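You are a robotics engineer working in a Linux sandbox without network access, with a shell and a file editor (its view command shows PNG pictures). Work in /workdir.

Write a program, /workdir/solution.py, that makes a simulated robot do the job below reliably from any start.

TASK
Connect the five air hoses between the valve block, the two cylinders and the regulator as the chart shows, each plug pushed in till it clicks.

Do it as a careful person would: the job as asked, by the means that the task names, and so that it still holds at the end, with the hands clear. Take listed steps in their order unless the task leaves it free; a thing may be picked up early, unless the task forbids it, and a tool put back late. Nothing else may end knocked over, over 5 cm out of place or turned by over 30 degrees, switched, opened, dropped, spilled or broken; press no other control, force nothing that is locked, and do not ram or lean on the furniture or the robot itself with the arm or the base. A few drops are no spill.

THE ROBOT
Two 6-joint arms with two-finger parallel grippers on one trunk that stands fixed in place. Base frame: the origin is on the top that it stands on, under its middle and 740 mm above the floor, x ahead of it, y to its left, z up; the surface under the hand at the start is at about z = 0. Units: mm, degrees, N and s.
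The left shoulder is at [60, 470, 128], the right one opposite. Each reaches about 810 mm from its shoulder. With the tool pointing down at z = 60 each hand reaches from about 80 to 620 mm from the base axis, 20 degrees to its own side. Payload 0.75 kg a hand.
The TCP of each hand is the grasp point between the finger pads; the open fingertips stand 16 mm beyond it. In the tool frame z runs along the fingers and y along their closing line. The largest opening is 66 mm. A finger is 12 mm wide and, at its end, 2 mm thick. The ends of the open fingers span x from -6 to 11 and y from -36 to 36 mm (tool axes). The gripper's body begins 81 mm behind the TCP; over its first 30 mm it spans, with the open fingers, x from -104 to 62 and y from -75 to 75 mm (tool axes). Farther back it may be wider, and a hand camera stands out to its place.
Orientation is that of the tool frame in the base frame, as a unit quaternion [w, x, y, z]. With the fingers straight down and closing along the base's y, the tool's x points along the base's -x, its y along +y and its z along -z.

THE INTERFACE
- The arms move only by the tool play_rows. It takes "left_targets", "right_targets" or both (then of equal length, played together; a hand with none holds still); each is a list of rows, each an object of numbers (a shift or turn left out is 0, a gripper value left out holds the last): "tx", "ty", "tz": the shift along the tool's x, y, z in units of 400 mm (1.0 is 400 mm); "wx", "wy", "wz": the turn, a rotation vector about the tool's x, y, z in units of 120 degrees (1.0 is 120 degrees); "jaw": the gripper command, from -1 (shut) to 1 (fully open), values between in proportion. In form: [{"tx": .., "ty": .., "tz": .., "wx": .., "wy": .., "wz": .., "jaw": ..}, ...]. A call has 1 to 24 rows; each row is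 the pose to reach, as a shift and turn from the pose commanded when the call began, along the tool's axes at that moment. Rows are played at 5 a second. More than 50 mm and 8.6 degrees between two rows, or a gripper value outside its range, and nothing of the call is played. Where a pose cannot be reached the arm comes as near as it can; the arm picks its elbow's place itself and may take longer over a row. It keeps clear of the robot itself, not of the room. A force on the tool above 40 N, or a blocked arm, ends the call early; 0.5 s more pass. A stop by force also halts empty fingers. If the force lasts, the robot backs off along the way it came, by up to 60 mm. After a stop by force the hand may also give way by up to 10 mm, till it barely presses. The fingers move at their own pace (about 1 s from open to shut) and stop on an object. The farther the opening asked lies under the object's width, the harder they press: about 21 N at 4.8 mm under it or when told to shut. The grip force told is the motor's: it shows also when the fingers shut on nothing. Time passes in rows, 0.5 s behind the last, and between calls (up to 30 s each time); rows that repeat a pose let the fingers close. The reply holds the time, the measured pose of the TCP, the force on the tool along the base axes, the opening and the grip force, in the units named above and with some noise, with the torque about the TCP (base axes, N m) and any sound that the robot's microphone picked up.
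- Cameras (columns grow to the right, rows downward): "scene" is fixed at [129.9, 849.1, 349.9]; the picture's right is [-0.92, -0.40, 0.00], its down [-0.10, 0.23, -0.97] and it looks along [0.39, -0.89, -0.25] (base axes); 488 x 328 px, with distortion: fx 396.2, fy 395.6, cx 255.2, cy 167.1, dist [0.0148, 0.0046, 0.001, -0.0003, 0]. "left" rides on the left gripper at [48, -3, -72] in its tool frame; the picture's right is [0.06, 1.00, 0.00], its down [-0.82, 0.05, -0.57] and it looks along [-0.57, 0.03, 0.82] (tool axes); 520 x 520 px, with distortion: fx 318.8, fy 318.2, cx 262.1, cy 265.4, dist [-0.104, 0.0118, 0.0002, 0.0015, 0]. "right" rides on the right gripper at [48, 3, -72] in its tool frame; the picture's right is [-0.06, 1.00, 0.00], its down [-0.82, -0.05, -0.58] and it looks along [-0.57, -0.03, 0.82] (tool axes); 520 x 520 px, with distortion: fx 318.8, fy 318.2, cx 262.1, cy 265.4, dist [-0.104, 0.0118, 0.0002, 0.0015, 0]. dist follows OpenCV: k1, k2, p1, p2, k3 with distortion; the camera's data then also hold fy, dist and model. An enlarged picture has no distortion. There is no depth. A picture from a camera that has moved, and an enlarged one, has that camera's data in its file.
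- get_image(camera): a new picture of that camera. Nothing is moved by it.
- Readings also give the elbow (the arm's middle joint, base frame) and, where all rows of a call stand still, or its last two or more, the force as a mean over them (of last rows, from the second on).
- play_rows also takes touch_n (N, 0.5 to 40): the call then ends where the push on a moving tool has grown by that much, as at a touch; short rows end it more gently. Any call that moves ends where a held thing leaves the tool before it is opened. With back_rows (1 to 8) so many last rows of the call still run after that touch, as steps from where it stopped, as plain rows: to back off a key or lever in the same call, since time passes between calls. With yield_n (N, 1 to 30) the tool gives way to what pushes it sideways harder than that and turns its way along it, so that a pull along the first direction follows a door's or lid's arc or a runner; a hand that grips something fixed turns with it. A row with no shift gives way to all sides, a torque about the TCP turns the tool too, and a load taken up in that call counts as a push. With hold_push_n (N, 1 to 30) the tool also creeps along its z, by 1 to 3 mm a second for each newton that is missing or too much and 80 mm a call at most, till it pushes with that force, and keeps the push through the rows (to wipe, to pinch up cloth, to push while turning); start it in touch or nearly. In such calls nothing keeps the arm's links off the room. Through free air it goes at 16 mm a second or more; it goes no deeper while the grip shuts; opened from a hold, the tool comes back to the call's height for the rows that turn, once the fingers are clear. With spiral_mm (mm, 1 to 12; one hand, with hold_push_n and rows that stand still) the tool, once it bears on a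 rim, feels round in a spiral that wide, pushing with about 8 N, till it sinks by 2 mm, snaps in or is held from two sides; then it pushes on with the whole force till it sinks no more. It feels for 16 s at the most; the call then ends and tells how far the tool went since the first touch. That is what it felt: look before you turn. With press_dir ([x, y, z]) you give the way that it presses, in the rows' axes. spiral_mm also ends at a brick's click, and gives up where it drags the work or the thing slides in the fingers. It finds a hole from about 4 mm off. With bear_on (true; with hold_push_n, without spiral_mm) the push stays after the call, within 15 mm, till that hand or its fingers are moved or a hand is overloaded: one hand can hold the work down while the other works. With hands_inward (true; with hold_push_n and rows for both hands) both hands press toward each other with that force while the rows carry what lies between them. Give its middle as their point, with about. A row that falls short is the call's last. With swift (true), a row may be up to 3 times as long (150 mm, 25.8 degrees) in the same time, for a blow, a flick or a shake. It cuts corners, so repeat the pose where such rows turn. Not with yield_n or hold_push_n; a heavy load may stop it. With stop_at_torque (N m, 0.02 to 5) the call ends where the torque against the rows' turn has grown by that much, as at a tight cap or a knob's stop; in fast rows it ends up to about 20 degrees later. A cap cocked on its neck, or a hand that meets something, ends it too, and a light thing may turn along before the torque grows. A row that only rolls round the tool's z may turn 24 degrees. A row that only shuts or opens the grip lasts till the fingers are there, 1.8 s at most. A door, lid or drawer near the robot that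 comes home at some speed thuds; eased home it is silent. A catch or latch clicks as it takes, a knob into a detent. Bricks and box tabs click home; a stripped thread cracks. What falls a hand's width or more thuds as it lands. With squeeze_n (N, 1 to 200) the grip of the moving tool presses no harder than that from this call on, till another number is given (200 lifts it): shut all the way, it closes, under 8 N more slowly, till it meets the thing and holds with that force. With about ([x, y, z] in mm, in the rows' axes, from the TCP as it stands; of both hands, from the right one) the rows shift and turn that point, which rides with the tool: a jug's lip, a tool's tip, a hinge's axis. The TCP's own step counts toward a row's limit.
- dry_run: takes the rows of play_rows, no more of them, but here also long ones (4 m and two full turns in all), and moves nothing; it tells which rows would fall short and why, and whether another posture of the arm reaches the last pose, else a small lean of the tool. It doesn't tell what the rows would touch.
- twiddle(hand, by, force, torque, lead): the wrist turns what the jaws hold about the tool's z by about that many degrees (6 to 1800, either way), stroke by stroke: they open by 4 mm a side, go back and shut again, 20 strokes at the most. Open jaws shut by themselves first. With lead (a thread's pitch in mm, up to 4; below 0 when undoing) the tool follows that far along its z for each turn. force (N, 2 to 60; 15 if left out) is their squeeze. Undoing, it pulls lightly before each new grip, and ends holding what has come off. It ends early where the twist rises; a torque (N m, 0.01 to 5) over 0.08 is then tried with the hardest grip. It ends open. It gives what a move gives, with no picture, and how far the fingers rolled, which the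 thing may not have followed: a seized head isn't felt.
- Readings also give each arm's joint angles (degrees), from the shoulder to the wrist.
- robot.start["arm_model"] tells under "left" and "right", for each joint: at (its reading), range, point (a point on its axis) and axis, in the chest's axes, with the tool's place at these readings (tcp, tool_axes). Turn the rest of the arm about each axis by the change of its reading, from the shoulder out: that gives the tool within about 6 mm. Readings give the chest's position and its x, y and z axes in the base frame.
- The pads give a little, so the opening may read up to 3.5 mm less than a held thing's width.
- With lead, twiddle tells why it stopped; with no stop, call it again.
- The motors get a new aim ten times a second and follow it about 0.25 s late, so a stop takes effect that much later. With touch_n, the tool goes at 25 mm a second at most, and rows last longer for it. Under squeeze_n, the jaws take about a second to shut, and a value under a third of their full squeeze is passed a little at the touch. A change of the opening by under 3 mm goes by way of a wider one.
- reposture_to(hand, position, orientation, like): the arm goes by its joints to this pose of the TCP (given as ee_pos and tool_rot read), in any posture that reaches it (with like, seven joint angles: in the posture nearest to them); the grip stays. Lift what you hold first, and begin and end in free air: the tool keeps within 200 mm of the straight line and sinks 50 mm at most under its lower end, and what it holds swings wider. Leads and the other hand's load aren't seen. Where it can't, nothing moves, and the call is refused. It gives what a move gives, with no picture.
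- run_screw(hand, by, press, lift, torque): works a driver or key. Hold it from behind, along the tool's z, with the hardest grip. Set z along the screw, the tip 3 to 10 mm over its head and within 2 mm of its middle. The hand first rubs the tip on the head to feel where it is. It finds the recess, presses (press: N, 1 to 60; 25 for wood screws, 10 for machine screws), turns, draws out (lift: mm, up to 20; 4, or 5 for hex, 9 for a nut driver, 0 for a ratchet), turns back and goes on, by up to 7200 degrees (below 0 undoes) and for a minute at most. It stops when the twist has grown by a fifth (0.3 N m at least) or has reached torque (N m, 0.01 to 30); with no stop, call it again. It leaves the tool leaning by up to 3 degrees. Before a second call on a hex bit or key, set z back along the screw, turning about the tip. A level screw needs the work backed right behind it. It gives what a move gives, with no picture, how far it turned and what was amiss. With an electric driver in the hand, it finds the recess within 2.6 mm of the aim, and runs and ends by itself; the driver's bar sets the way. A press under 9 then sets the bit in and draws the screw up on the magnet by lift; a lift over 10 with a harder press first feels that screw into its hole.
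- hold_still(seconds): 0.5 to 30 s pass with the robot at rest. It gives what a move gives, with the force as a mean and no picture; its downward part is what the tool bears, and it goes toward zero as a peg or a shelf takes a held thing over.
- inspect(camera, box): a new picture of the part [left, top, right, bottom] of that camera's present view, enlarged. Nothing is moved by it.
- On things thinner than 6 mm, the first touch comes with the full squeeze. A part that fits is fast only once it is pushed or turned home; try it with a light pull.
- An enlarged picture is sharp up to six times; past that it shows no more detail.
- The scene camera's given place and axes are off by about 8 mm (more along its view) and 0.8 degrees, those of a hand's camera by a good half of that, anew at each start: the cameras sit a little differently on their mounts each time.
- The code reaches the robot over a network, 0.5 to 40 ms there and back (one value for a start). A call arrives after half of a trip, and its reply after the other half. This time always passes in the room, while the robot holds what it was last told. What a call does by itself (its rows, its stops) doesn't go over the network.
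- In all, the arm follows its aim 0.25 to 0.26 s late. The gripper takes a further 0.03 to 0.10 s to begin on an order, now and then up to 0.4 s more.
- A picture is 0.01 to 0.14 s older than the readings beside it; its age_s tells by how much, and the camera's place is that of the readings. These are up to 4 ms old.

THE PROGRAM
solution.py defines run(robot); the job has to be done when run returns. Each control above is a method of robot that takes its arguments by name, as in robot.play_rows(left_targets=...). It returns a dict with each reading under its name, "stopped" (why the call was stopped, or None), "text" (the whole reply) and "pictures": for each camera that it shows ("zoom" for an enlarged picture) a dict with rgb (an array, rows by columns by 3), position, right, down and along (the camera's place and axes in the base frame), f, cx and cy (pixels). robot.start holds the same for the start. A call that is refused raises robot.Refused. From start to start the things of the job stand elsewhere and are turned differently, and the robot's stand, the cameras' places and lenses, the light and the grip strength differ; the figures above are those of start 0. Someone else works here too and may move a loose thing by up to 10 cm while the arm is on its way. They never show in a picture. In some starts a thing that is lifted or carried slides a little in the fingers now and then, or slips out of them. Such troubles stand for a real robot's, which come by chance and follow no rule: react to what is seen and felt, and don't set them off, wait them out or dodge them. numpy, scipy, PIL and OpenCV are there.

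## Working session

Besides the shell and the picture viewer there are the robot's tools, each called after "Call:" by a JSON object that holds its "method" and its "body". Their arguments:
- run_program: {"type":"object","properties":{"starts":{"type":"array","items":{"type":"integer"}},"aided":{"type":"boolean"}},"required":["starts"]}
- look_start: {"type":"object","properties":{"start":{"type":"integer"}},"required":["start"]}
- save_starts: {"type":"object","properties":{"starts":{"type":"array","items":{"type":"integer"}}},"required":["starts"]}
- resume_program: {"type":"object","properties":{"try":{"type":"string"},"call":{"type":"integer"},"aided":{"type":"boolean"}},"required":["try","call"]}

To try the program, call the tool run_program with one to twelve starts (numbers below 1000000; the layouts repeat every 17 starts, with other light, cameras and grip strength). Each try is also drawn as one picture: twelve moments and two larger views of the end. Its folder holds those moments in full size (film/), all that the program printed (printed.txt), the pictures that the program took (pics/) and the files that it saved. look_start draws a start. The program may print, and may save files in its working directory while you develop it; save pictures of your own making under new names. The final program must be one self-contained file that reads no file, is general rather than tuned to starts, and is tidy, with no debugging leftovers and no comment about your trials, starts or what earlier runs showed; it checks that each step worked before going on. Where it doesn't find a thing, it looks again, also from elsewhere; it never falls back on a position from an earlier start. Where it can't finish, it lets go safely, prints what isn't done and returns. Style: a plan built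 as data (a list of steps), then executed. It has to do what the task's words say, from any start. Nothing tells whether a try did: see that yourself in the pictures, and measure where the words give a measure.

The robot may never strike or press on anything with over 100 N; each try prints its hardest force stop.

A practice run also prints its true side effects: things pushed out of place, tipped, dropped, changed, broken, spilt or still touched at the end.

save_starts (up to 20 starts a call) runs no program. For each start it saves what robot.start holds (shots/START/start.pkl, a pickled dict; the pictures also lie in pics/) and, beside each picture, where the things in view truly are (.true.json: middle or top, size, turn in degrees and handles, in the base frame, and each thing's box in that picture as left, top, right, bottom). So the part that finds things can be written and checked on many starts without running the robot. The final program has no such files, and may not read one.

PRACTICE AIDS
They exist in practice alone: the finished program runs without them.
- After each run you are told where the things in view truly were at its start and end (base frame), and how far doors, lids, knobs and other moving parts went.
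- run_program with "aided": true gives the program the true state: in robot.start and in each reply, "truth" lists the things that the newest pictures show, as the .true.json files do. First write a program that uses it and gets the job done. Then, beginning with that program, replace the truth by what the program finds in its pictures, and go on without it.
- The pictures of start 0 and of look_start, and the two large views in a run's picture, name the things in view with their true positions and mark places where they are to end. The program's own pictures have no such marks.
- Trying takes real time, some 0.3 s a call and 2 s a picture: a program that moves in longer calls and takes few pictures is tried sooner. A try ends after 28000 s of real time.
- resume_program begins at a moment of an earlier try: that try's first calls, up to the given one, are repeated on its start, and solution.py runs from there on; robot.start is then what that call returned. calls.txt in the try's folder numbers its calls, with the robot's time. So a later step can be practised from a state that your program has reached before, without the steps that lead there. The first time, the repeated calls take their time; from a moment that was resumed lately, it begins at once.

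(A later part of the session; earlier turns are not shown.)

```bash
cd /workdir; cat dev/p6_job.py
```

```text
# ---------------------------------------------------------------- the job

# Views for the calibration, as the left arm takes them: distance from the ports, y, z, yaw, pitch, roll.
SURVEY = [(165, 300, 130, 0, 15, 0), (125, 240, 85, -25, 30, 10), (145, 180, 150, 15, 5, 0),
          (120, 140, 80, 20, 30, -10), (175, 90, 120, 0, 20, -25), (115, 40, 80, -15, 30, -10),
          (175, 20, 85, 15, 30, 5), (125, 100, 110, -30, 25, 15)]
# What the opening may read with nothing but the wanted part between the fingers.
WIDTHS = {"sleeve": (14.0, 17.3), "ferrule": (2.0, 17.3), "hose": (2.0, 7.5)}
PUSHES = (6.0, 12.0, 17.0, 22.0, 27.0, 31.0, 34.0)  # newtons; a latched plug slides home under the first four
ATTEMPTS = 5  # for one port, before the next has its turn
ROUNDS = 6
TIME_ALLOWED = 3000.0  # seconds

Find = namedtuple("Find", "plug sure sights")  # a loose plug, whether it was clearly seen, and close sights of it


class Job:
    def __init__(self, robot):
        self.arms = [Arm(robot, side) for side in SIDES]
        self.calibration = Calibration({arm.side: arm.kinematics for arm in self.arms})
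        self.bench = Bench(self.calibration)
        self.expected = {}  # where to look first for each hose's loose plugs
        self.failed = []  # places where a grasp came to nothing
        self.moved = dict.fromkeys(CHART, 0)  # how often a hose's next plug was laid elsewhere
        self.checked = set()  # ports seen to be connected since a hand last touched anything
        self.reseated = set()  # ports whose plug was pushed in again since a hose was last handled

    def in_time(self):
        return max(arm.time for arm in self.arms) < TIME_ALLOWED

    def heard_pop(self):
        """Whether a plug was heard to come out since the last check began."""
        return any("pop" in arm.heard for arm in self.arms)

    def done(self):
        return len(self.checked) == len(PORT_ROW) and not self.heard_pop()

    def use(self, arm):
        for other in self.arms:
            if other is not arm:
                other.park()
        return arm

    def go_to_view(self, spot, distance, yaw=0.0):
        """Brings a hand over a spot; gives its arm, or None if neither reaches."""
        views = [(plan_view(arm, self.bench, spot, distance, yaw), arm) for arm in self.arms]
        _, choice = cheapest((cost + 1.5 * arm.parked, (arm, pose)) for (cost, pose), arm in views)
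        if choice is None:
            return None
        arm, pose = choice
        try:
            self.recover()
            self.use(arm).travel(pose)
        except Setback as setback:
            print(f"A view is left out: {setback}")
            return None
        return arm

    # ---- finding the bench

    def distance_to_ports(self, arm):
        """Roughly how far ahead the ports are, seen from a safe height."""
        places = []
        for x, y, z, pitch in [(290, 150, 170, 25), (290, 40, 170, 25), (310, 260, 150, 25), (330, 100, 140, 15),
                               (250, 100, 200, 10), (340, 60, 170, 35)]:
            arm.travel(Pose(np.array([x, arm.sign * y, z], float), tool_axes(0, pitch)))
            view = arm.look()
            places += [hole_place(view, hole) for hole in find_holes(view.rgb)]
            if len(places) >= 5:
                return np.median(places, axis=0)[0]
        raise Setback("the ports are not in sight")

    def calibrate(self):
        views = {arm.side: [] for arm in self.arms}
        for shift in (-30, 25, -85):
            for arm in self.arms:
                ahead = self.distance_to_ports(self.use(arm))
                for distance, y, z, yaw, pitch, roll in SURVEY:
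                    pose = Pose(np.array([ahead - distance, arm.sign * y + shift, z]),
                                tool_axes(arm.sign * yaw, pitch, arm.sign * roll))
                    if arm.strain(pose) < np.inf:
                        arm.travel(pose)
                        views[arm.side].append(arm.look())
            if self.calibration.begin(views) > 0.7:
                for arm in self.arms:
                    arm.eye = Eye(views[arm.side])
                return
        raise Setback("the ports seen do not make up the bench")

    # ---- planning

    def survey(self):
        """Sights of the whole table from high up."""
        spots = self.bench.place([(-235, y, 0) for y in range(300, -401, -140)])
        arms = (self.go_to_view(spot, 215.0) for spot in spots[::1 if self.arms[1].parked else -1])
        return [arm.see() for arm in arms if arm is not None]

    def crossings(self, colours):
        """For each pair (upper, lower) of loose hoses, how far ahead they cross that way."""
        sights, hoses, ahead = self.survey(), [], {}
        for colour in colours:
            leads = best_apart([lead for sight in sights for lead in self.leads(sight, colour)])
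            plugs = [plug for plug, _, _ in leads[:2]]
            hoses += [(colour, trace_from(sights, plug, 0.55 * HOSE_LENGTH, 25.0)[0]) for plug in plugs]
            if plugs:
                self.expected[colour] = np.mean([plug.p for plug in plugs], axis=0)
        for upper, lower, place in find_crossings(sights, hoses):
            ahead[upper, lower] = max(ahead.get((upper, lower), 0.0), place[0])
        return ahead

    def plan(self):
        """The steps that are left. A hose that lies on another near its plugs comes before that one."""
        waiting = [colour for colour in CHART if self.bench.open_ports(colour)]
        loose = [colour for colour in waiting if len(self.bench.open_ports(colour)) == 2]
        ahead, steps = self.crossings(loose) if len(loose) > 1 else {}, []
        while waiting:
            colour = min(waiting, key=lambda lower: sum(ahead.get((upper, lower), 0) > ahead.get((lower, upper), 0)
                                                        for upper in waiting))
            waiting.remove(colour)
            steps += [(Job.connect, port) for port in CHART[colour] if port != LAST_PORT]
        return steps + [(Job.connect, LAST_PORT), (Job.check, SNUG_DEPTH), (Job.clear_hands,)]

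    # ---- finding plugs

    def leads(self, sight, colour):
        """What looks like a loose plug in a sight: (plug, how sure, view)."""
        for port in self.bench.connected & set(CHART[colour]):
            seated = self.bench.seated(colour, port)
            paint_over(sight.likeness[colour], sight.view, seated.p + FERRULE_END * seated.axis,
                       seated.p + (SLEEVE_HALF + 1) * seated.axis, SLEEVE_RADIUS + 1.5, np.nan)
        return [(plug, sureness, sight.view) for plug, sureness in find_plugs(sight, colour, self.bench)]

    def scan(self, colour):
        """Yields sights of the table, outward from where a hose's loose plugs are expected."""
        middle = np.mean([self.bench.port(port) for port in CHART[colour]], axis=0) - self.bench.inward * 90
        cells = self.bench.place([(x, y, LYING_HEIGHT) for x in range(-370, 0, 30) for y in range(-570, 451, 30)])
        unseen, yaw = cells[self.bench.may_lie(cells)], (0.0, 30.0, -30.0)[len(self.failed) % 3]
        while len(unseen) and self.in_time():
            spot = unseen[np.linalg.norm(unseen - self.expected.get(colour, middle), axis=1).argmin()]
            unseen = unseen[np.linalg.norm(unseen - spot, axis=1) > 45]
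            arm = self.go_to_view(spot, 150.0, yaw)
            if arm is not None:
                sight = arm.see()
                corners = sight.view.project(unseen[:, None] + 25 * direction(np.arange(0.0, 360, 90), 0.0))
                unseen = unseen[np.isnan(sample(sight.unseen, corners)).any(1) | (sight.view.depth(unseen) > 340)]
                yield sight

    def examine(self, plug, view):
        """Looks closely, from three places, at what seems to be a plug."""
        arm = self.go_to_view(plug.p - 15 * plug.axis, 105.0, np.clip(yaw_of(plug.axis), -30, 30))
        if arm is None:
            return None
        middle, sights = arm.target, []
        for shift in ((0, 26, 0), (0, -26, 0), (45, 0, 15)):
            pose = shifted(middle, middle.R @ shift)
            arm.move(pose if arm.strain(pose) < np.inf and self.bench.clears(pose, 8) else middle, rest=1)
            sights.append(arm.see())
        near = [lead for lead in self.leads(sights[0], plug.colour) + self.leads(sights[2], plug.colour)
                if np.linalg.norm(lead[0].p[:2] - plug.p[:2]) < 35]
        fits = [locate_plug(sights, view, seen) for seen, _, view in best_apart(near)[:2] + [(plug, 0.0, view)]]
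        best, sureness = max(fits, key=lambda fit: fit[1] - np.linalg.norm(fit[0].p[:2] - plug.p[:2]) / 100)
        sure = sureness > 0.45 and self.bench.has_room_for(best) and self.bench.gap(best.p) > 3
        return Find(best if sure else plug, sure, sights)

    def follow(self, colour):
        """Follows a hose from its connected plug to the other end."""
        sights = self.survey()
        for port in self.bench.connected & set(CHART[colour]):
            hose, _ = trace_from(sights, self.bench.seated(colour, port), HOSE_LENGTH)
            if len(hose) * TRACE_STEP > 0.7 * HOSE_LENGTH:
                end = Plug(colour, hose[-3], unit(hose[-3] - hose[-8]))
                nearest = min(sights, key=lambda sight: abs(sight.view.pose.p[1] - end.p[1]))
                return self.examine(end, nearest.view)
        return None

    def search(self, colour, port):
        """Finds the loose plug for a port: of two, the one on that port's side."""
        wanted = len(self.bench.open_ports(colour))
        leftward = np.sign(2 * PORT_ROW[port] - sum(PORT_ROW[end] for end in CHART[colour]))
        leads, rejected, patience = [], [], 3
        for count, sight in enumerate(self.scan(colour)):
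            leads = best_apart([lead for lead in leads + self.leads(sight, colour)
                                if all(np.linalg.norm(lead[0].p - place) > 12 for place in rejected)])
            patience -= bool(leads)
            if len(leads) >= wanted and (wanted == 1 or leads[1][1] > 0.5) or leads and patience < 0:
                for plug, _, view in sorted(leads[:wanted], key=lambda lead: 60 * self.failures_near(lead[0].p, 30)
                                            - leftward * self.bench.local(lead[0].p)[1]):
                    find = self.examine(plug, view)
                    if find and find.sure:
                        return find
                    rejected.append(plug.p)
            find = self.follow(colour) if count == 3 and wanted == 1 else None
            if find:
                return find
        self.failed.append(self.bench.port(port))
        raise Setback(f"no loose {colour} plug is in sight")

    def failures_near(self, place, distance):
        return sum(np.linalg.norm(place - other) < distance for other in self.failed)

    # ---- handling plugs

    def choose_grasp(self, find, hose, port, clutter, crossing):
        """The best grasp: on the sleeve to connect the plug, or farther back to lay it elsewhere first."""
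        options = []
        for hold in holds_along(find.plug if find.sure else None, hose):
            extra = crowding(clutter, hold) + 4 * self.failures_near(hold.p, 9) + 12 * (hold.behind < 1.3 * crossing)
            if hold.kind == "sleeve":
                extra += 8 * overlaid(find.sights, find.plug)
            else:
                extra += 2.5 + 2 * self.moved[find.plug.colour] + abs(hold.behind - 35) / 30
            for arm in self.arms:
                cost, pose = plan_grasp(arm, self.bench, hold)
                if pose is not None and hold.kind == "sleeve":
                    cost += plan_insertion(arm, self.bench, in_tool(pose, find.plug), port)[0]
                options.append((cost + extra + 0.3 * arm.parked, Grasp(arm, hold, pose)))
        _, grasp = cheapest(options)
        if grasp is None:
            self.failed.append(find.plug.p)
            raise Setback(f"no arm can take the {find.plug.colour} plug")
        return grasp

    def aim_grasp(self, grasp, plug):
        """Looks again from over the grasp; gives the grasp, set right, and what it is to hold."""
        arm, hold, pose = grasp
        self.use(arm).travel(backed(pose, HOVER))
        sight = arm.see()
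        shifts = np.outer(np.linspace(-5, 5, 21), unit(np.cross(UP, hold.axis)))
        points = hold.p + shifts[:, None] + np.outer(np.linspace(-14, 14, 15), hold.axis)
        showing = np.nan_to_num(sample(sight.odds[plug.colour], sight.view.project(points))).mean(1)
        if showing.max() < -0.2:
            raise Setback(f"the {plug.colour} hose is not where it was seen")
        if hold.kind == "hose":
            shift = shifts[(showing - np.linalg.norm(shifts, axis=1) / 30).argmax()]
        else:
            seen, (sureness,) = confirm_plug([sight], plug, near_plug(plug, 0.5, 0.02))
            shift = (seen.p - plug.p) * (sureness > 0.5)
        held = Plug(plug.colour, (plug.p if hold.kind == "sleeve" else hold.p) + shift, hold.axis)
        return Grasp(arm, hold._replace(p=hold.p + shift), shifted(pose, shift * [1, 1, 0])), held

    def close_on(self, grasp, held):
        """Comes down with the fingers shut, so that they part the hoses above, and then takes hold."""
        arm, hold, pose = grasp
        self.checked.clear()
        arm.grip(2.0)
        arm.move(backed(pose, 45), step=12)
        free = arm.creep(backed(pose, 21), 12, 2.5) < 7
        if free:
            arm.grip(OPENING[hold.kind])
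        if not free or arm.creep(pose, 7, 1.2) > 4.5:
            arm.relax()
            arm.move(backed(arm.target, HOVER), step=10)
            raise Setback(f"something keeps the fingers from the {held.colour} plug")
        arm.held = in_tool(arm.pose, held)
        arm.grip(0, rows=2)
        if not WIDTHS[hold.kind][0] < arm.width < WIDTHS[hold.kind][1]:
            self.let_go(arm)
            raise Setback(f"the fingers did not close on the {held.colour} {hold.kind} alone")

    def lift(self, arm, covered):
        """Draws a plug out from under other hoses and the ports, and lifts it."""
        plug, pose = in_room(arm.target, arm.held), arm.target
        out = -50.0 * covered * unit(plug.axis * [1, 1, 0])
        back = out - self.bench.inward * max(self.bench.local(plug.p + out)[0] + PLUG_TIP + 45, 0.0)
        arm.move(shifted(pose, 4 * UP), shifted(pose, out + 5 * UP), shifted(pose, back + 10 * UP),
                 shifted(pose, back + max(75 - plug.p[2], 20) * UP), step=12)

    def lay_down(self, arm, place, clearance):
        _, roll = plan_holding(arm, self.bench, arm.held, place, 12)
        try:
            if roll is not None:
                pose = off_table(holding(arm.held, place, roll), TIP_HEIGHT + 3)
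                over = shifted(pose, UP * max(arm.target.p[2] - pose.p[2], clearance))
                arm.move(shifted(arm.target, UP * (over.p[2] - arm.target.p[2])), step=10)
                arm.drag(over)
                arm.move(pose, step=10, rest=1)
        finally:
            self.expected[place.colour] = in_room(arm.pose, arm.held).p
            self.let_go(arm, 40.0)  # so wide that a springy hose cannot wedge itself between the fingers

    def let_go(self, arm, opening=27.0):
        arm.held = None
        arm.grip(max(arm.width, opening), rows=2)
        arm.move(backed(arm.target, 30), step=10)
        arm.move(raised(arm.target))
        arm.grip(FULL_OPENING)

    def measure_held(self, arm):
        """Updates where the plug sits in the fingers; gives how far its tip has shifted there."""
        view = arm.look((150, 130, 370, 350))
        plug, share = find_held_plug(view, arm.eye, in_room(view.tool, arm.held))
        if share < 0.5 or not WIDTHS["sleeve"][0] < arm.width < WIDTHS["sleeve"][1]:
            raise Setback(f"the {arm.held.colour} plug is not well held")
        before, arm.held = arm.held, in_tool(view.tool, plug)
        return np.linalg.norm(arm.held.p - before.p + PLUG_TIP * (arm.held.axis - before.axis))

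    def at_port(self, arm, port, depth, roll, offset=0.0):
        return shifted(holding(arm.held, self.bench.seated(arm.held.colour, port, depth), roll), offset)

    def depth_in(self, arm, port):
        plug = in_room(arm.pose, arm.held)
        return (plug.p + PLUG_TIP * plug.axis - self.bench.port(port)) @ self.bench.inward

    def line_up(self, arm, port):
        """Brings the held plug in front of a port and looks at both; gives the roll to hold it at."""
        for _ in range(3):
            _, roll = plan_insertion(arm, self.bench, arm.held, port)
            if roll is None:
                raise Setback(f"the plug sits too askew in the fingers for port {port}")
            pose = self.at_port(arm, port, -28.0, roll)
            if np.linalg.norm(pose.p - arm.target.p) > 30:
                arm.move(shifted(pose, 30 * UP - 14 * self.bench.inward), step=20)
            arm.move(pose, step=8, rest=1)
            view = arm.look()
            if self.calibration.match(arm.side, view, find_holes(view.rgb), 3.0):
                self.calibration.fit()
            if self.measure_held(arm) < 4.0:
                break
        return roll

    def press(self, arm, port, roll, offset, force):
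        pose = self.at_port(arm, port, min(self.depth_in(arm, port) + 2.0, HOME_DEPTH + 2), roll, offset)
        arm.push(pose, in_room(arm.pose, arm.held).p, force * self.bench.inward)

    def push_home(self, arm, port, roll, offset=0.0, forces=PUSHES):
        """Pushes ever harder, and once more after the click, from which on the port counts as connected."""
        since = len(arm.heard)
        for force in forces:
            try:
                self.press(arm, port, roll, offset, force)
            finally:
                clicked = any(sound in arm.heard[since:] for sound in ("snap", "click"))
                self.bench.connected.update([port] * clicked)
            if clicked:
                self.press(arm, port, roll, offset, 12.0)
            if clicked or force > 10 and not 3.5 < self.depth_in(arm, port) < HOME_DEPTH + 6:  # on the rim, or past it
                break

    def insert(self, arm, port):
        inward, sideways = self.bench.inward, np.cross(UP, self.bench.inward)
        for offset in (0 * UP, 0 * UP, 1.8 * UP, -1.8 * UP, 1.8 * sideways, -1.8 * sideways):
            roll = self.line_up(arm, port)
            if all(arm.creep(self.at_port(arm, port, -3.0, roll, offset), 6.3, 0.8) > 2.5 for _ in range(2)):
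                raise Setback(f"something holds the hand back from port {port}")
            arm.creep(self.at_port(arm, port, 4.0, roll, offset), 3.6, 1.0, inward)
            self.push_home(arm, port, roll, offset)
            if port in self.bench.connected:
                arm.relax()
                self.let_go(arm)
                return
            arm.move(self.at_port(arm, port, -20.0, roll, offset), step=4)
        raise Setback(f"the plug does not click into port {port}")

    def recover(self):
        """Opens both hands; a loose plug that one may still hold is first laid down clear of the ports."""
        for arm in self.arms:
            plug = in_room(arm.pose, arm.held) if arm.held is not None and arm.width > 2.5 else None
            if plug and all(np.linalg.norm(self.bench.seated(plug.colour, port).p - plug.p) > 12
                            for port in self.bench.connected):
                spot = plug.p - self.bench.inward * max(self.bench.local(plug.p)[0] + 80, 0.0)
                spot[2] = LYING_HEIGHT + 2
                self.lay_down(arm, Plug(plug.colour, spot, unit(plug.axis * [1, 1, 0])), 5.0)
            elif arm.jaw < 1:
                self.let_go(arm)

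    def connect_next(self, colour, port):
        """Connects a plug to a port, or lays it where it can be taken better."""
        find = self.search(colour, port)
        self.expected[colour] = find.plug.p
        hose, _ = trace_from(find.sights, find.plug, 150.0)
        clutter = Clutter(find.sights, find.plug, hose)
        finished = [other for other in CHART if not self.bench.open_ports(other)]
        crossing = threaded(find.sights, colour, hose, finished, self.bench.seated(colour, port, -14.0).p)
        grasp = self.choose_grasp(find, hose, port, clutter, crossing)
        self.failed.append(grasp.hold.p)
        self.reseated.clear()
        grasp, held = self.aim_grasp(grasp, find.plug)
        self.close_on(grasp, held)
        if grasp.hold.kind == "sleeve":
            self.lift(grasp.arm, lies_under(clutter, find.plug))
            self.insert(grasp.arm, port)
            self.failed.clear()
            self.moved[colour] = 0
            self.expect_beside(colour, port)
            print(f"The {colour} plug clicked into port {port}.")
        else:
            least = max(45.0 + 20 * min(self.moved[colour], 3), min(crossing + 45, 130.0))
            place = plan_clear_place(grasp.arm, self.bench, grasp.hold, port, clutter, least)
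            if place is None:
                raise Setback(f"there is no better place for the {colour} plug")
            self.moved[colour] += 1
            self.lay_down(grasp.arm, place, 12.0)
            self.failed.pop()

    def expect_beside(self, colour, port):
        """A hose drags its other plug along to somewhere beside the port."""
        here, other = self.bench.port(port), self.bench.port(next(end for end in CHART[colour] if end != port))
        self.expected[colour] = here + 75 * unit(other - here) - 65 * self.bench.inward

    def connect(self, port):
        colour = colour_of(port)
        for _ in range(ATTEMPTS):
            try:
                self.recover()
                if self.heard_pop():
                    self.check(LATCHED_DEPTH)
                if port in self.bench.connected or not self.in_time():
                    return
                self.connect_next(colour, port)
            except Setback as setback:
                print(f"Setback with the {colour} hose: {setback}")

    # ---- checking

    def seated_depth(self, colour, port, enough):
        """How deep the hose's plug is seen to be in a port, by the best of some views; None if it is not there."""
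        depths = []
        for yaw in (0.0, 40.0, -40.0):
            arm = self.go_to_view(self.bench.seated(colour, port).p, 70.0, yaw)
            if arm is not None:
                depth, sureness = find_seated_plug(arm.see(), colour, self.bench.port(port), self.bench.inward)
                depths += [depth] * int(sureness > 0.45)
            if max(depths, default=0.0) > enough:
                break
        return max(depths, default=None)

    def reseat(self, port, depth):
        """Takes a plug that sticks out of its port and pushes it home."""
        plug = self.bench.seated(colour_of(port), port, depth)
        hold = holds_along(plug, [])[0]
        self.reseated.add(port)
        self.bench.connected.remove(port)
        _, grasp = cheapest((cost, Grasp(arm, hold, pose)) for arm in self.arms
                            for cost, pose in [plan_grasp(arm, self.bench, hold)])
        self.bench.connected.add(port)
        if grasp is None:
            raise Setback(f"the plug in port {port} gives no grasp")
        arm = self.use(grasp.arm)
        arm.travel(backed(grasp.pose, HOVER))
        self.close_on(grasp, plug)
        self.push_home(arm, port, 0.0, forces=PUSHES[:4] if depth > LATCHED_DEPTH else PUSHES)
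        arm.relax()
        self.let_go(arm)

    def check(self, least):
        """Looks at each connected port; a plug that is not so deep in it is pushed home, or else counts as loose."""
        self.recover()
        self.checked.clear()
        for arm in self.arms:
            arm.heard = ""
        for port in sorted(self.bench.connected, key=PORT_ROW.get, reverse=True):
            colour, enough = colour_of(port), LATCHED_DEPTH if port in self.reseated else least
            depth = self.seated_depth(colour, port, enough)
            if depth is None:
                print(f"The {colour} plug has come out of port {port}.")
                self.bench.connected.remove(port)
                self.expected[colour] = self.bench.port(port) - 50 * self.bench.inward
            elif depth > enough:
                self.checked.add(port)
            else:
                print(f"The {colour} plug is not home in port {port}.")
                execute(self, [(Job.reseat, port, depth), (Job.recover,)])

    def clear_hands(self):
        self.recover()
        for arm in self.arms:
            arm.park()

    def report(self):
        missing = [f"{colour} to {port}" for colour in CHART for port in CHART[colour] if port not in self.checked]
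        print("Not done: " + ", ".join(missing) + "." if missing else "All five hoses are connected.")


def execute(job, steps):
    """Carries out (function, arguments...) steps; tells whether all went well. One that fails stops no other."""
    smooth = True
    for step, *arguments in steps:
        try:
            step(job, *arguments)
        except Exception as trouble:
            print(f"Setback in step {step.__name__}: {trouble}")
            smooth = False
    return smooth


def work_round(job):
    if job.in_time() and not job.done():
        execute(job, job.plan())


def run(robot):
    job = Job(robot)
    if any(execute(job, [(Job.calibrate,)]) for _ in range(2)):
        execute(job, [(work_round,)] * ROUNDS)
    execute(job, [(Job.clear_hands,), (Job.report,)])
```

```bash
cd /workdir; cat dev/p4_plugs.py
```

```text
# ---------------------------------------------------------------- seeing plugs

SLEEVE_RADIUS, SLEEVE_HALF, SLEEVE_ROUNDING = 8.4, 13.4, 1.2
FERRULE_RADIUS, FERRULE_END, HOSE_RADIUS = 4.8, -23.5, 3.0
PLUG_TIP = 26.0  # from the sleeve's middle to the end of the stem
LYING_HEIGHT = 8.5
TRACE_STEP = 6.0
# Each colour's shares of red, green and blue, taking the table as grey.
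HUES = {"yellow": (0.50, 0.40, 0.10), "red": (0.61, 0.20, 0.19), "green": (0.23, 0.49, 0.28),
        "blue": (0.18, 0.29, 0.53)}

Plug = namedtuple("Plug", "colour p axis")  # the sleeve's middle and the way that the stem points
Outline = namedtuple("Outline", "pixels normals shown scale")


class Eye:
    """What stays the same in a hand camera's pictures: the table's colour and the open fingers."""

    def __init__(self, views):
        light = np.percentile([view.rgb.max(2) for view in views], 75, axis=0)
        near = np.concatenate([view.rgb[:190:4, ::4].reshape(-1, 3) for view in views])
        self.table = np.median(near, axis=0).astype(np.float32)
        dark = cv2.morphologyEx((light < 0.55 * self.table.max()).astype(np.uint8), cv2.MORPH_OPEN, np.ones((5, 5)))
        _, labels, stats, _ = cv2.connectedComponentsWithStats(dark)
        fingers = np.zeros_like(dark)
        for label in 1 + np.flatnonzero(stats[1:, cv2.CC_STAT_AREA] > 4000):
            cv2.fillConvexPoly(fingers, cv2.convexHull(np.argwhere(labels == label)[:, ::-1].astype(np.int32)), 1)
        self.fingers = cv2.dilate(fingers, np.ones((7, 7))) > 0

    def likeness(self, view, colour, open_fingers=True):
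        """How much (0 to 1) each pixel has of a hose's colour; not-a-number on the open fingers."""
        image = cv2.GaussianBlur(view.rgb.astype(np.float32), (0, 0), view.focal[0] / 500) / self.table + 0.03
        level = image.mean(2)
        tint = image / (3 * level[..., None]) - 1 / 3
        if colour == "black":
            neutral = np.clip((0.13 - np.linalg.norm(tint, axis=2)) / 0.04, 0, 1)
            likeness = neutral * np.clip(-np.log(level) / 1.2, -0.2, 1.3)
        else:
            hue = np.array(HUES[colour], np.float32) - 1 / 3
            along = tint @ hue / (hue @ hue)
            across = np.linalg.norm(tint - along[..., None] * hue, axis=2) / np.linalg.norm(hue)
            likeness = np.clip((along - 0.1) / 0.75, 0, 1) * np.clip((0.25 + 0.3 * along - across) / 0.15, 0, 1)
        return np.where(self.fingers & open_fingers, np.nan, likeness).astype(np.float32)


def disk(width):
    return cv2.getStructuringElement(cv2.MORPH_ELLIPSE, (int(width) // 2 * 2 + 1,) * 2)


class Sight:
    """A view of the table with the fingers open, taken apart by the hoses' colours."""

    def __init__(self, view, eye):
        self.view, self.unseen = view, np.where(eye.fingers, np.nan, 0).astype(np.float32)
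        self.scale = view.focal[0] / (1.1 * view.pose.p[2])  # px per mm, about
        self.likeness = {colour: eye.likeness(view, colour) for colour in CHART}
        self.hoses = {colour: np.nan_to_num(self.likeness[colour]) for colour in CHART}
        dark = cv2.morphologyEx(self.hoses["black"], cv2.MORPH_CLOSE, disk(4 * self.scale))
        dark = np.clip(cv2.morphologyEx(dark, cv2.MORPH_TOPHAT, np.ones((int(30 * self.scale),) * 2)) / 0.4 - 0.6, 0, 1)
        coloured = np.max([self.hoses[colour] for colour in HUES], axis=0)
        shaded = np.clip(2.5 * cv2.dilate(coloured, disk(9 * self.scale)) - 0.5, 0, 1)
        self.hoses["black"] = dark * (1 - shaded)
        self.cover = {colour: np.max([dark] + [self.hoses[other] for other in HUES if other != colour], axis=0)
                      for colour in HUES}  # what may hide a hose
        self.cover["black"] = shaded
        self.unbroken = dict(self.hoses, black=dark)
        self.odds = {}  # above zero in the middle of a hose, far below on the bare table
        for colour, cover in self.cover.items():
            there = cv2.GaussianBlur(self.hoses[colour], (0, 0), 1.5 * self.scale) - 0.4
            self.odds[colour] = np.where(there > 0, there, there * (2.5 - 2.4 * cover)) + self.unseen

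    def hides(self, colour, pixels):
        """Whether these pixels show another hose in place of the colour."""
        return (sample(self.cover[colour], pixels) > 0.6) & (sample(self.likeness[colour], pixels) < 0.3)


def direction(yaw, pitch):
    yaw, pitch = np.radians(yaw), np.radians(pitch)
    return np.stack([np.cos(yaw) * np.cos(pitch), np.sin(yaw) * np.cos(pitch), np.sin(pitch) + 0 * yaw], -1)


def angles_of(axis):
    return yaw_of(axis), float(np.degrees(np.arcsin(axis[2])))


def outline(view, p, axis):
    """Where a plug's colour ends in a view: points, their outward normals, which show, px per mm."""
    p, axis = p[..., None, :], axis[..., None, :]
    apart = view.pose.p - p
    along = np.sum(apart * axis, -1, keepdims=True)
    across = apart - along * axis
    distance = np.linalg.norm(across, axis=-1, keepdims=True)
    near, side = across / distance, np.cross(axis, across / distance)
    radius, half = SLEEVE_RADIUS - SLEEVE_ROUNDING, SLEEVE_HALF - SLEEVE_ROUNDING
    flank, arc = np.arccos(np.minimum(SLEEVE_RADIUS / distance, 1)), np.radians(np.linspace(-70, 70, 8))[:, None]
    parts = []  # place along the axis, radius, angle round it, rim or not, colour inside (1) or outside, shown
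    for way in (1, -1):
        faces = way * along > half
        parts += [(np.linspace(-0.9, 0.9, 8)[:, None] * half, radius, way * flank, False, 1, True),
                  (way * half, radius, arc + np.pi * faces, True, 1, ~faces | (np.abs(arc) > 0.7)),
                  (FERRULE_END - np.array([[2.0], [4.0], [6.0]]), HOSE_RADIUS, way * np.pi / 2, False, 1, True)]
    parts += [(-SLEEVE_HALF, FERRULE_RADIUS, arc[1:-1], True, -1, -along > SLEEVE_HALF + 0.25 * distance),
              (FERRULE_END, HOSE_RADIUS, arc[2:-2], True, 1, along < distance)]
    columns = []
    for place, size, angle, is_rim, way, shown in parts:
        middle, radial = p + place * axis, near * np.cos(angle) + side * np.sin(angle)
        point = middle + size * radial
        pixel = view.project(point)
        tangent = view.project(point + 0.1 * (np.cross(axis, radial) if is_rim else axis)) - pixel
        normal = unit(tangent[..., ::-1] * [1, -1] + 1e-9)
        within = p if size == radius else middle - way * axis * 4 * is_rim
        normal *= -way * np.sign(np.sum(normal * (view.project(within) - pixel), -1, keepdims=True))
        if size == radius:
            pixel = pixel + normal * SLEEVE_ROUNDING * view.focal[0] / view.depth(point)[..., None]
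        columns.append((pixel, normal, np.broadcast_to(shown, pixel.shape[:-1] + (1,))))
    pixels, normals, shown = (np.concatenate(column, -2) for column in zip(*columns))
    return Outline(pixels, normals, shown[..., 0], view.focal[0] / view.depth(p)[..., None])


def agreement(likeness, edge, shifts=0.0):
    """How well (up to 1) the colour ends along an outline, shifted by so many pixels."""
    reach = edge.normals * np.maximum(1.1 * edge.scale, 1.6)
    inside, outside = (sample(likeness, edge.pixels + shifts + way * reach) for way in (-1, 1))
    votes = np.tanh((inside - outside) / 0.3) * np.clip(inside / 0.5, 0, 1)
    return np.sum(np.nan_to_num(votes) * edge.shown, -1) / edge.shown.sum(-1)


def alignment(image, edge):
    """How well (up to 1) the edges of a colour image, strong or faint, run along an outline."""
    blur = 0.25 * edge.scale.mean()
    down, right = np.gradient(cv2.GaussianBlur(image, (0, 0), blur), axis=(0, 1))
    doubled = np.sum((right + 1j * down) ** 2, axis=2)  # the same for both senses of an edge
    doubled /= np.abs(doubled) + (0.06 / blur) ** 2
    parts = [sample(cv2.GaussianBlur(part.astype(np.float32), (0, 0), blur), edge.pixels)
             for part in (doubled.real, doubled.imag)]
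    votes = ((parts[0] - 1j * parts[1]) * (edge.normals @ [1, 1j]) ** 2).real
    return np.sum(np.nan_to_num(votes) * edge.shown, -1) / edge.shown.sum(-1)


def find_edges(image, edge, reach):
    """The outline with each point moved, within `reach` mm, to where a likeness falls or a colour changes."""
    scale = edge.scale.item()
    step = max(0.2 * scale, 0.5)
    count = round(reach * scale / step) + 3
    offsets = step * np.arange(-count, count + 1)
    line = edge.pixels[:, None] + offsets[:, None] * edge.normals[:, None]
    beside = 0.5 * scale * edge.normals[:, None, ::-1] * [1, -1]
    profile = np.mean([sample(image, line + way * beside) for way in (-1, 0, 1)], axis=0)
    drop, fall = np.nan_to_num(profile[:, :-6] - profile[:, 6:]), np.nan_to_num(profile[:, :-1] - profile[:, 1:])
    if image.ndim == 3:
        drop, fall = np.linalg.norm(drop, axis=2), np.linalg.norm(fall, axis=2)
    best = (drop / (1 + (offsets[3:-3] / (reach * scale)) ** 2)).argmax(1)
    fall = np.maximum(np.take_along_axis(fall, best[:, None] + np.arange(6), 1), 0) ** 2 + 1e-9
    place = offsets[best] + step * (fall @ np.arange(0.5, 6)) / fall.sum(1)
    found = edge.shown & (fall.sum(1) > 0.003) & (drop.max(1) > 0.1)
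    if image.ndim == 2:
        found &= profile[np.arange(len(best)), best] > 0.3
    return edge._replace(pixels=edge.pixels + place[:, None] * edge.normals, shown=found)


def fit_plug(sights, guess, priors, reaches=(2.5, 1.3, 1.0)):
    """Fits a plug to its edges in (view, likeness) pairs; gives it and each view's share of outline."""
    x = np.r_[guess.p, angles_of(guess.axis), 0.0]  # the last is the blur's swelling of the outline, px

    def outlines(x):
        return [outline(view, x[:3], direction(*x[3:5])) for view, _ in sights]

    def misses(x):
        return [(np.sum((edge.pixels - seen.pixels) * seen.normals, 1) + x[5])[seen.shown]
                / max(0.15 * edge.scale.item(), 0.35) for edge, seen in zip(outlines(x), edges)]

    def residuals(x):
        return np.concatenate([priors(x[:3], direction(*x[3:5])), [x[5] / 0.3], *misses(x)])

    for reach in reaches:
        edges = [find_edges(likeness, edge, reach) for (_, likeness), edge in zip(sights, outlines(x))]
        x = robust_fit(residuals, x, 1e-3, 2, len(priors(guess.p, guess.axis)) + 1, 3 * reach)
    shares = [np.sum(np.abs(miss) < 3) / edge.shown.sum() for miss, edge in zip(misses(x), outlines(x))]
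    return Plug(guess.colour, x[:3], direction(*x[3:5])), shares


def near_plug(guess, height_leeway, tilt_leeway):
    """What is known of a plug beforehand: that it is near a guess."""
    def priors(p, axis):
        return np.r_[(p - guess.p) / [10, 10, height_leeway], (axis - guess.axis) / [0.5, 0.5, tilt_leeway]]
    return priors


def sleeve_pixels(sight, colour):
    """Pixels where the colour is about as thick as a sleeve, the thickest first."""
    view, blobs = sight.view, []
    for level, gap in ((0.75, 0), (0.55, 0), (0.35, 0), (0.55, 10)):
        mask = (sight.likeness[colour] > level).astype(np.uint8)
        mask = cv2.morphologyEx(mask, cv2.MORPH_CLOSE, disk(gap * sight.scale))
        thickness = cv2.distanceTransform(mask, cv2.DIST_L2, 5)
        peaks = np.argwhere((thickness >= 2.5) & (thickness == cv2.dilate(thickness, np.ones((7, 7)))))
        depths = view.depth(view.on_level(peaks[:, ::-1], LYING_HEIGHT))
        radii = thickness[tuple(peaks.T)] * depths / view.focal[0]
        likely = (radii > 4.2) & (radii < 18) & (depths < 480)
        blobs.append(peaks[likely][np.argsort(-radii[likely]), ::-1])
    return np.concatenate(blobs)


def filling(sight, colour, p, axis, shifts=0.0):
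    """How well (up to 1) a plug's sleeve is filled with the colour, and its steel ferrule is not."""
    side = unit(np.cross(axis, sight.view.pose.p - p))
    near = np.cross(side, axis)

    def pixels(places, widths, radius):
        points = [p + along * axis + across * side + radius * near for along in places for across in widths]
        return sight.view.project(np.stack(points, -2)) + shifts

    on_sleeve, on_ferrule = pixels((-9, -3, 3, 9), (-5, 0, 5), 6.0), pixels((-17, -19, -21), (-1.5, 1.5), 3.5)
    sleeve = np.nan_to_num(sample(sight.likeness[colour], on_sleeve))
    ferrule = np.nan_to_num(sample(sight.likeness[colour], on_ferrule), nan=0.5)
    bare = np.clip((sleeve.mean(-1) - ferrule.mean(-1)) / 0.4, 0.2, 1)
    hidden = np.nan_to_num(sample(sight.cover[colour], on_sleeve))
    return np.clip(np.maximum(sleeve / 0.4, 0.8 * hidden), 0, 1).mean(-1) ** 2 * bare


def confirm_plug(sights, guess, priors):
    """Fits a plug to the sights; gives it and, for each of them, how sure (up to 1) it is there."""
    plug, shares = fit_plug([(sight.view, sight.likeness[guess.colour]) for sight in sights], guess, priors)
    sureness = []
    for sight, share in zip(sights, shares):
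        edge = outline(sight.view, plug.p, plug.axis)
        inside = (edge.pixels - edge.normals * edge.scale * 1.5)[edge.shown]
        hidden = np.mean(sight.hides(plug.colour, inside))
        sureness.append(min(share / max(1 - hidden, 0.65), 1.0) * filling(sight, plug.colour, plug.p, plug.axis))
    return plug, sureness


def trace_hose(sights, colour, start, way, length, highest):
    """Follows a hose from a point on it as far as it shows; gives its points and how well it showed."""
    turns = np.array([(yaw, pitch) for yaw in (-20, -10, -4, 0, 4, 10, 20) for pitch in (-8, 0, 8)], float)
    bending = np.sum((turns / [36, 25]) ** 2, axis=1)
    paths, angles, scores = start[None, None], np.array([angles_of(way)]), np.zeros(1)
    best = (paths[0], 0.0)
    for _ in range(int(length / TRACE_STEP)):
        angles = (angles[:, None] + turns).reshape(-1, 2)
        before = np.repeat(np.arange(len(paths)), len(turns))
        points = paths[before, -1] + TRACE_STEP * direction(*angles.T)
        angles[(points[:, 2] < HOSE_RADIUS) | (points[:, 2] > highest), 1] = 0.0
        points[:, 2] = np.clip(points[:, 2], HOSE_RADIUS, highest)
        odds = np.array([sample(sight.odds[colour], sight.view.project(points)) for sight in sights])
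        gains = np.nansum(odds, 0) / np.sqrt(np.maximum(np.isfinite(odds).sum(0), 1)) - 0.03
        scores = (scores[:, None] - bending).ravel() + gains - points[:, 2] / 600 - (angles[:, 1] / 70) ** 2
        order = np.argsort(-scores)[:2500]
        _, first = np.unique(np.round(np.c_[points, angles][order] / [2, 2, 4, 10, 16]), axis=0, return_index=True)
        kept = order[np.sort(first)[:300]]
        paths, angles, scores = np.concatenate([paths[before[kept]], points[kept, None]], 1), angles[kept], scores[kept]
        if scores[0] > best[1]:
            best = (paths[0], scores[0])
        elif scores[0] < best[1] - 8:
            break
    return best


def trace_from(sights, plug, length, highest=110.0):
    return trace_hose(sights, plug.colour, plug.p + FERRULE_END * plug.axis, -plug.axis, length, highest)


def facing_forward(sights, plug):
    """The plug, turned so that it points away from its hose, and how well (up to 1) that hose shows."""
    both = [plug, plug._replace(axis=-plug.axis)]
    showing = [trace_from(sights, plug, 48.0, plug.p[2] + 10)[1] / 3 for plug in both]
    best = int(showing[1] > showing[0] + 0.2 * plug.axis[0])
    return both[best], min(showing[best], 1.0)


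def find_plugs(sight, colour, bench):
    """The loose plugs of a colour in a sight, on the table or raised, each with how sure it is."""
    view, found = sight.view, []
    shifts = np.array([(x, y, 0) for x in np.arange(-10.5, 11, 1.5) for y in np.arange(-10.5, 11, 1.5)])
    axes, pixels = direction(np.arange(-180, 180, 7.5), 0.0), sleeve_pixels(sight, colour)
    for height, leeways, doubt in ((LYING_HEIGHT, (0.3, 0.005), 0.0), (35.0, (8.0, 0.1), 0.12)):
        places, tried = view.on_level(pixels, height), []
        for place in places[bench.may_lie(places) & bench.in_sight(places, view.pose.p)]:
            if len(tried) == 20 or any(np.linalg.norm(place - other) < 8 for other in tried):
                continue
            if any(sureness > 0.75 and np.linalg.norm(view.project(plug.p) - view.project(place)) < 15 * sight.scale
                   for plug, sureness in found):
                continue
            tried.append(place)
            moved = (view.project(place + shifts) - view.project(place))[:, None, None]
            middles = np.broadcast_to(place, axes.shape)
            scores = (agreement(sight.likeness[colour], outline(view, middles, axes), moved)
                      * filling(sight, colour, middles, axes, moved))
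            i, j = np.unravel_index(scores.argmax(), scores.shape)
            if scores[i, j] < 0.22:
                continue
            guess, hose = facing_forward([sight], Plug(colour, place + shifts[i], axes[j]))
            if bench.has_room_for(guess) and scores[i, j] + 0.3 * hose > 0.35:
                plug, (sureness,) = confirm_plug([sight], guess, near_plug(guess, *leeways))
                sureness = sureness * (0.7 + 0.3 * hose) - doubt
                if sureness > 0.35 and plug.p[2] > LYING_HEIGHT - 3:
                    found.append((plug, sureness))
    return best_apart(found, lambda p: view.on_level(view.project(p), LYING_HEIGHT))


def best_apart(found, place=lambda p: p):
    """Of (plug, sureness, ...) entries, the best one at each place, the best first."""
    found = sorted(found, key=lambda entry: -entry[1])
    return [entry for i, entry in enumerate(found)
            if all(np.linalg.norm(place(entry[0].p) - place(other[0].p)) > 15 for other in found[:i])]


def locate_plug(sights, view, seen):
    """Places a plug that was seen in one view by all sights; gives it and how sure it is."""
    heights, tilts = (values.ravel() for values in np.meshgrid(np.arange(LYING_HEIGHT, 80, 2.5), np.arange(-40, 41, 8)))
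    ray = seen.p - view.pose.p
    places = view.pose.p + np.outer((heights - view.pose.p[2]) / ray[2], ray)
    upright = unit(np.cross(np.cross(seen.axis, ray), seen.axis))  # turning toward this keeps the look in that view
    axes = np.outer(np.cos(np.radians(tilts)), seen.axis) + np.outer(np.sin(np.radians(tilts)), upright)
    scores = np.mean([agreement(sight.likeness[seen.colour], outline(sight.view, places, axes)) for sight in sights], 0)
    best = (scores - 0.1 * np.abs(axes[:, 2])).argmax()
    guess, _ = facing_forward(sights, Plug(seen.colour, places[best], axes[best]))
    plug, sureness = confirm_plug(sights, guess, near_plug(guess, 2.0, 0.04))
    return plug, np.mean(sorted(sureness)[-2:])


def find_held_plug(view, eye, expected):
    """Measures the plug between the fingers; gives it and the share seen of its outline."""
    likeness = eye.likeness(view, expected.colour, open_fingers=False)
    colours = np.log(view.rgb.astype(np.float32) + 25)
    image = colours if expected.colour == "black" else likeness  # where black shines, it is not dark
    x, y, z = view.tool.R.T
    middle = expected.p - y * ((expected.p - view.tool.p) @ y)
    flat = unit(expected.axis - y * (expected.axis @ y))

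    def scores(places, axes):
        edge = outline(view, places, axes)
        return (alignment(colours, edge) + 0.3 * agreement(likeness, edge)
                - 0.008 * np.linalg.norm(places - middle, axis=1) - 0.2 * np.linalg.norm(axes - flat, axis=1))

    def priors(p, axis):
        return np.r_[(p - middle) @ y / 0.5, axis @ y / 0.01, (p - guess.p) / 3, (axis - guess.axis) / 0.1]

    steps, tilts = np.arange(-11.0, 12.0), np.radians(np.arange(-30, 31, 3))
    across, along, tilt = (values.reshape(-1, 1) for values in np.meshgrid(steps, steps, tilts))
    places, axes = middle + across * x + along * z, flat * np.cos(tilt) + np.cross(y, flat) * np.sin(tilt)
    rough, fits = scores(places, axes), []
    for _ in range(4):
        guess = Plug(expected.colour, places[rough.argmax()], axes[rough.argmax()])
        rough[np.linalg.norm(places - guess.p, axis=1) < 2.5] = -np.inf
        plug, (share,) = fit_plug([(view, image)], guess, priors, (1.4, 0.9, 0.6))
        fits.append((plug, share))
    return max(fits, key=lambda fit: scores(fit[0].p[None], fit[0].axis[None]).item())


def find_seated_plug(sight, colour, port, inward):
    """How deep a plug of the colour is in a port, and how sure it is there."""
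    depths = np.arange(-2.0, 17.0)
    places = port + np.outer(depths - PLUG_TIP, inward)
    axes = np.broadcast_to(inward, places.shape)
    guess = Plug(colour, places[agreement(sight.likeness[colour], outline(sight.view, places, axes)).argmax()], inward)

    def priors(p, axis):
        return np.r_[np.cross(p - port, inward) / 0.5, (axis - inward) / 0.02, (p - guess.p) @ inward / 5]

    plug, (sureness,) = confirm_plug([sight], guess, priors)
    return (plug.p - port) @ inward + PLUG_TIP, sureness


def paint_over(image, view, start, end, radius, value):
    """Sets the pixels that show a cylinder."""
    axis = unit(end - start)
    side = unit(np.cross(UP, axis))
    angles = np.radians(np.arange(0, 360, 30))[:, None]
    ring = radius * (side * np.cos(angles) + np.cross(axis, side) * np.sin(angles))
    points = np.concatenate([start + ring, end + ring])
    if view.depth(points).min() > 20:
        cv2.fillConvexPoly(image, cv2.convexHull(np.round(view.project(points)).astype(np.int32)), value)


def find_crossings(sights, hoses):
    """Where two traced hoses cross: (upper colour, lower colour, place). The upper one shows unbroken."""
    def showing(colour, points):
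        values = [sample(cv2.dilate(sight.unbroken[colour], disk(3)) + sight.unseen, sight.view.project(points)).min()
                  for sight in sights]
        return np.minimum(values, 0.7)

    fine = [(colour, np.linspace(points[:-1], points[1:], 4, endpoint=False, axis=1).reshape(-1, 3))
            for colour, points in hoses]
    crossings = []
    for (first, a), (second, b) in combinations(fine, 2):
        apart = np.linalg.norm(a[:, None, :2] - b[:, :2], axis=2)
        if first == second or not apart.size:
            continue
        count, labels = cv2.connectedComponents((apart < 9).astype(np.uint8))
        for i, j in (np.nonzero(labels == label) for label in range(1, count)):
            lead = np.nansum(showing(first, a[np.unique(i)]) - showing(second, b[np.unique(j)]))
            if apart[i, j].min() < 3 and abs(lead) > 0.25:
                crossings.append(((first, second) if lead > 0 else (second, first)) + (a[i].mean(0),))
    return crossings


class Clutter:
    """Whatever the sights show round a plug, apart from that plug and the beginning of its hose."""

    def __init__(self, sights, plug, hose):
        self.layers = []
        for sight in sights:
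            layers = {colour: np.clip(sight.hoses[colour] / 0.15 - 2.3, 0, 1) for colour in CHART}
            for layer in (layers[plug.colour], layers["black"]):
                paint_over(layer, sight.view, plug.p - 15 * plug.axis, plug.p + 15 * plug.axis, SLEEVE_RADIUS + 2, 0.0)
                paint_over(layer, sight.view, plug.p - 30 * plug.axis, plug.p + PLUG_TIP * plug.axis, 6.5, 0.0)
            for start, end in zip(hose[:-2], hose[2:]):
                paint_over(layers[plug.colour], sight.view, start, end, 6.0, 0.0)
            self.layers.append((sight.view, [layer + sight.unseen for layer in layers.values()]))

    def share(self, p, axis, length, width, heights):
        """How much of a level patch is taken at any of some heights; what is out of sight counts a little."""
        along, across = np.meshgrid(np.linspace(-0.5, 0.5, 9) * length, np.linspace(-0.5, 0.5, 17) * width)
        flat = unit(axis * [1, 1, 0])
        patch = p * [1, 1, 0] + along[..., None] * flat + across[..., None] * np.cross(UP, flat)
        points = patch[..., None, :] + np.outer(heights, UP)
        seen = [[sample(layer, view.project(points)) for layer in layers] for view, layers in self.layers]
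        return np.nan_to_num(np.fmin.reduce(seen, axis=0).max(0), nan=0.08).max(-1).mean()
```

```bash
cd /workdir; ls shots | tr '\n' ' '; echo; ls shots/0 shots/0/pics 2>/dev/null; ls pics | head; ls v | head -80 | tr '\n' ' '; echo; ls runs | tr '\n' ' ' | cut -c1-3000; df -h /workdir | tail -1
```

```text
0 1 10 11 12 13 14 15 16 17 18 19 2 20 21 22 23 24 25 26 27 28 29 3 30 31 32 33 34 35 36 4 5 6 7 8 9 
shots/0:
pics
start.pkl

shots/0/pics:
000_left.json
000_left.png
000_left.true.json
000_right.json
000_right.png
000_right.true.json
000_scene.json
000_scene.png
000_scene.true.json
all0.png all1.png all2.png all3.png all4.png all5.png m.png m1.png p.png sc.png 
003_start0 004_start0 004_start1 004_start2 005_start2 006_start1 007_start1 009_start1 010_start1 011_start1 012_start1 013_start0 013_start13 013_start15 013_start9 014_start0 014_start10 014_start2 014_start3 014_start4 014_start5 014_start6 014_start7 014_start8 014_start9 015_start15 016_start15 017_start15 018_start0 018_start1 018_start10 018_start15 018_start2 018_start3 018_start4 018_start5 018_start6 018_start7 018_start8 018_start9 019_start11 019_start12 019_start13 019_start14 019_start16 019_start17 019_start22 019_start27 019_start28 019_start30 019_start31 019_start33 020_start1701 020_start1719 020_start1737 020_start1755 020_start1774 020_start1792 020_start1810 020_start1828 020_start1851 020_start1853 020_start1883 020_start1897 021_start1853 022_start3400 022_start3401 022_start3405 022_start3408 022_start3410 022_start3413 022_start3417 022_start3427 022_start3430 022_start3434 022_start3444 022_start3447 023_start5100 023_start5103 023_start5107 023_start5109 023_start5110 023_start5113 023_start5114 023_start5115 023_start5116 023_start5117 023_start5127 023_start5144 024_start6800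 024_start6816 024_start6817 024_start6834 024_start6851 024_start6868 025_start6817 026_start6817 027_start6817 028_start8500 028_start8502 028_start8505 028_start8507 028_start8510 028_start8513 028_start8514 028_start8517 028_start8534 028_start8551 
/dev/vda        252G  3.6G   78G   5% /
```

View /workdir/start0/pics/000_scene.png

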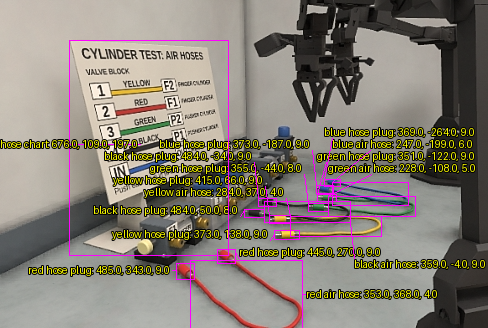

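```bash
cd /workdir; cat > /tmp/ch.py <<'E'
import json,cv2,numpy as np
tiles=[]
for s in range(0,36):
    im=cv2.imread(f'shots/{s}/pics/000_scene.png')
    t=json.load(open(f'shots/{s}/pics/000_scene.true.json'))
    items=t if isinstance(t,list) else t.get('things',t)
    box=None
    for it in (items if isinstance(items,list) else []):
        if 'chart' in str(it.get('name','')):
            box=it.get('box')
    if box is None:
        print(s,'no box',str(t)[:200]); continue
    l,tp,r,b=[int(v) for v in box]
    c=im[max(tp,0):b,max(l,0):r]
    c=cv2.resize(c,(210,270),interpolation=cv2.INTER_CUBIC)
    cv2.putText(c,str(s),(2,262),0,0.6,(0,0,255),2)
    tiles.append(c)
while len(tiles)%9: tiles.append(np.zeros_like(tiles[0]))
cv2.imwrite('v/m.png',np.vstack([np.hstack(tiles[i:i+9]) for i in range(0,len(tiles),9)]))
E
python3 /tmp/ch.py
```

```text
13 no box {'time_s': 0.0, 'things': [{'name': 'red air hose', 'centre': [252.0, 208.0, 4.0], 'corners': [[186.0, 260.0, 3.0], [170.0, 207.0, 3.0], [333.0, 129.0, 8.0], [366.0, 206.0, 8.0]], 'top_z': 8.0, 'box':
30 no box {'time_s': 0.0, 'things': [{'name': 'red air hose', 'centre': [252.0, 208.0, 4.0], 'corners': [[186.0, 260.0, 3.0], [170.0, 207.0, 3.0], [333.0, 129.0, 8.0], [366.0, 206.0, 8.0]], 'top_z': 8.0, 'box':
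```

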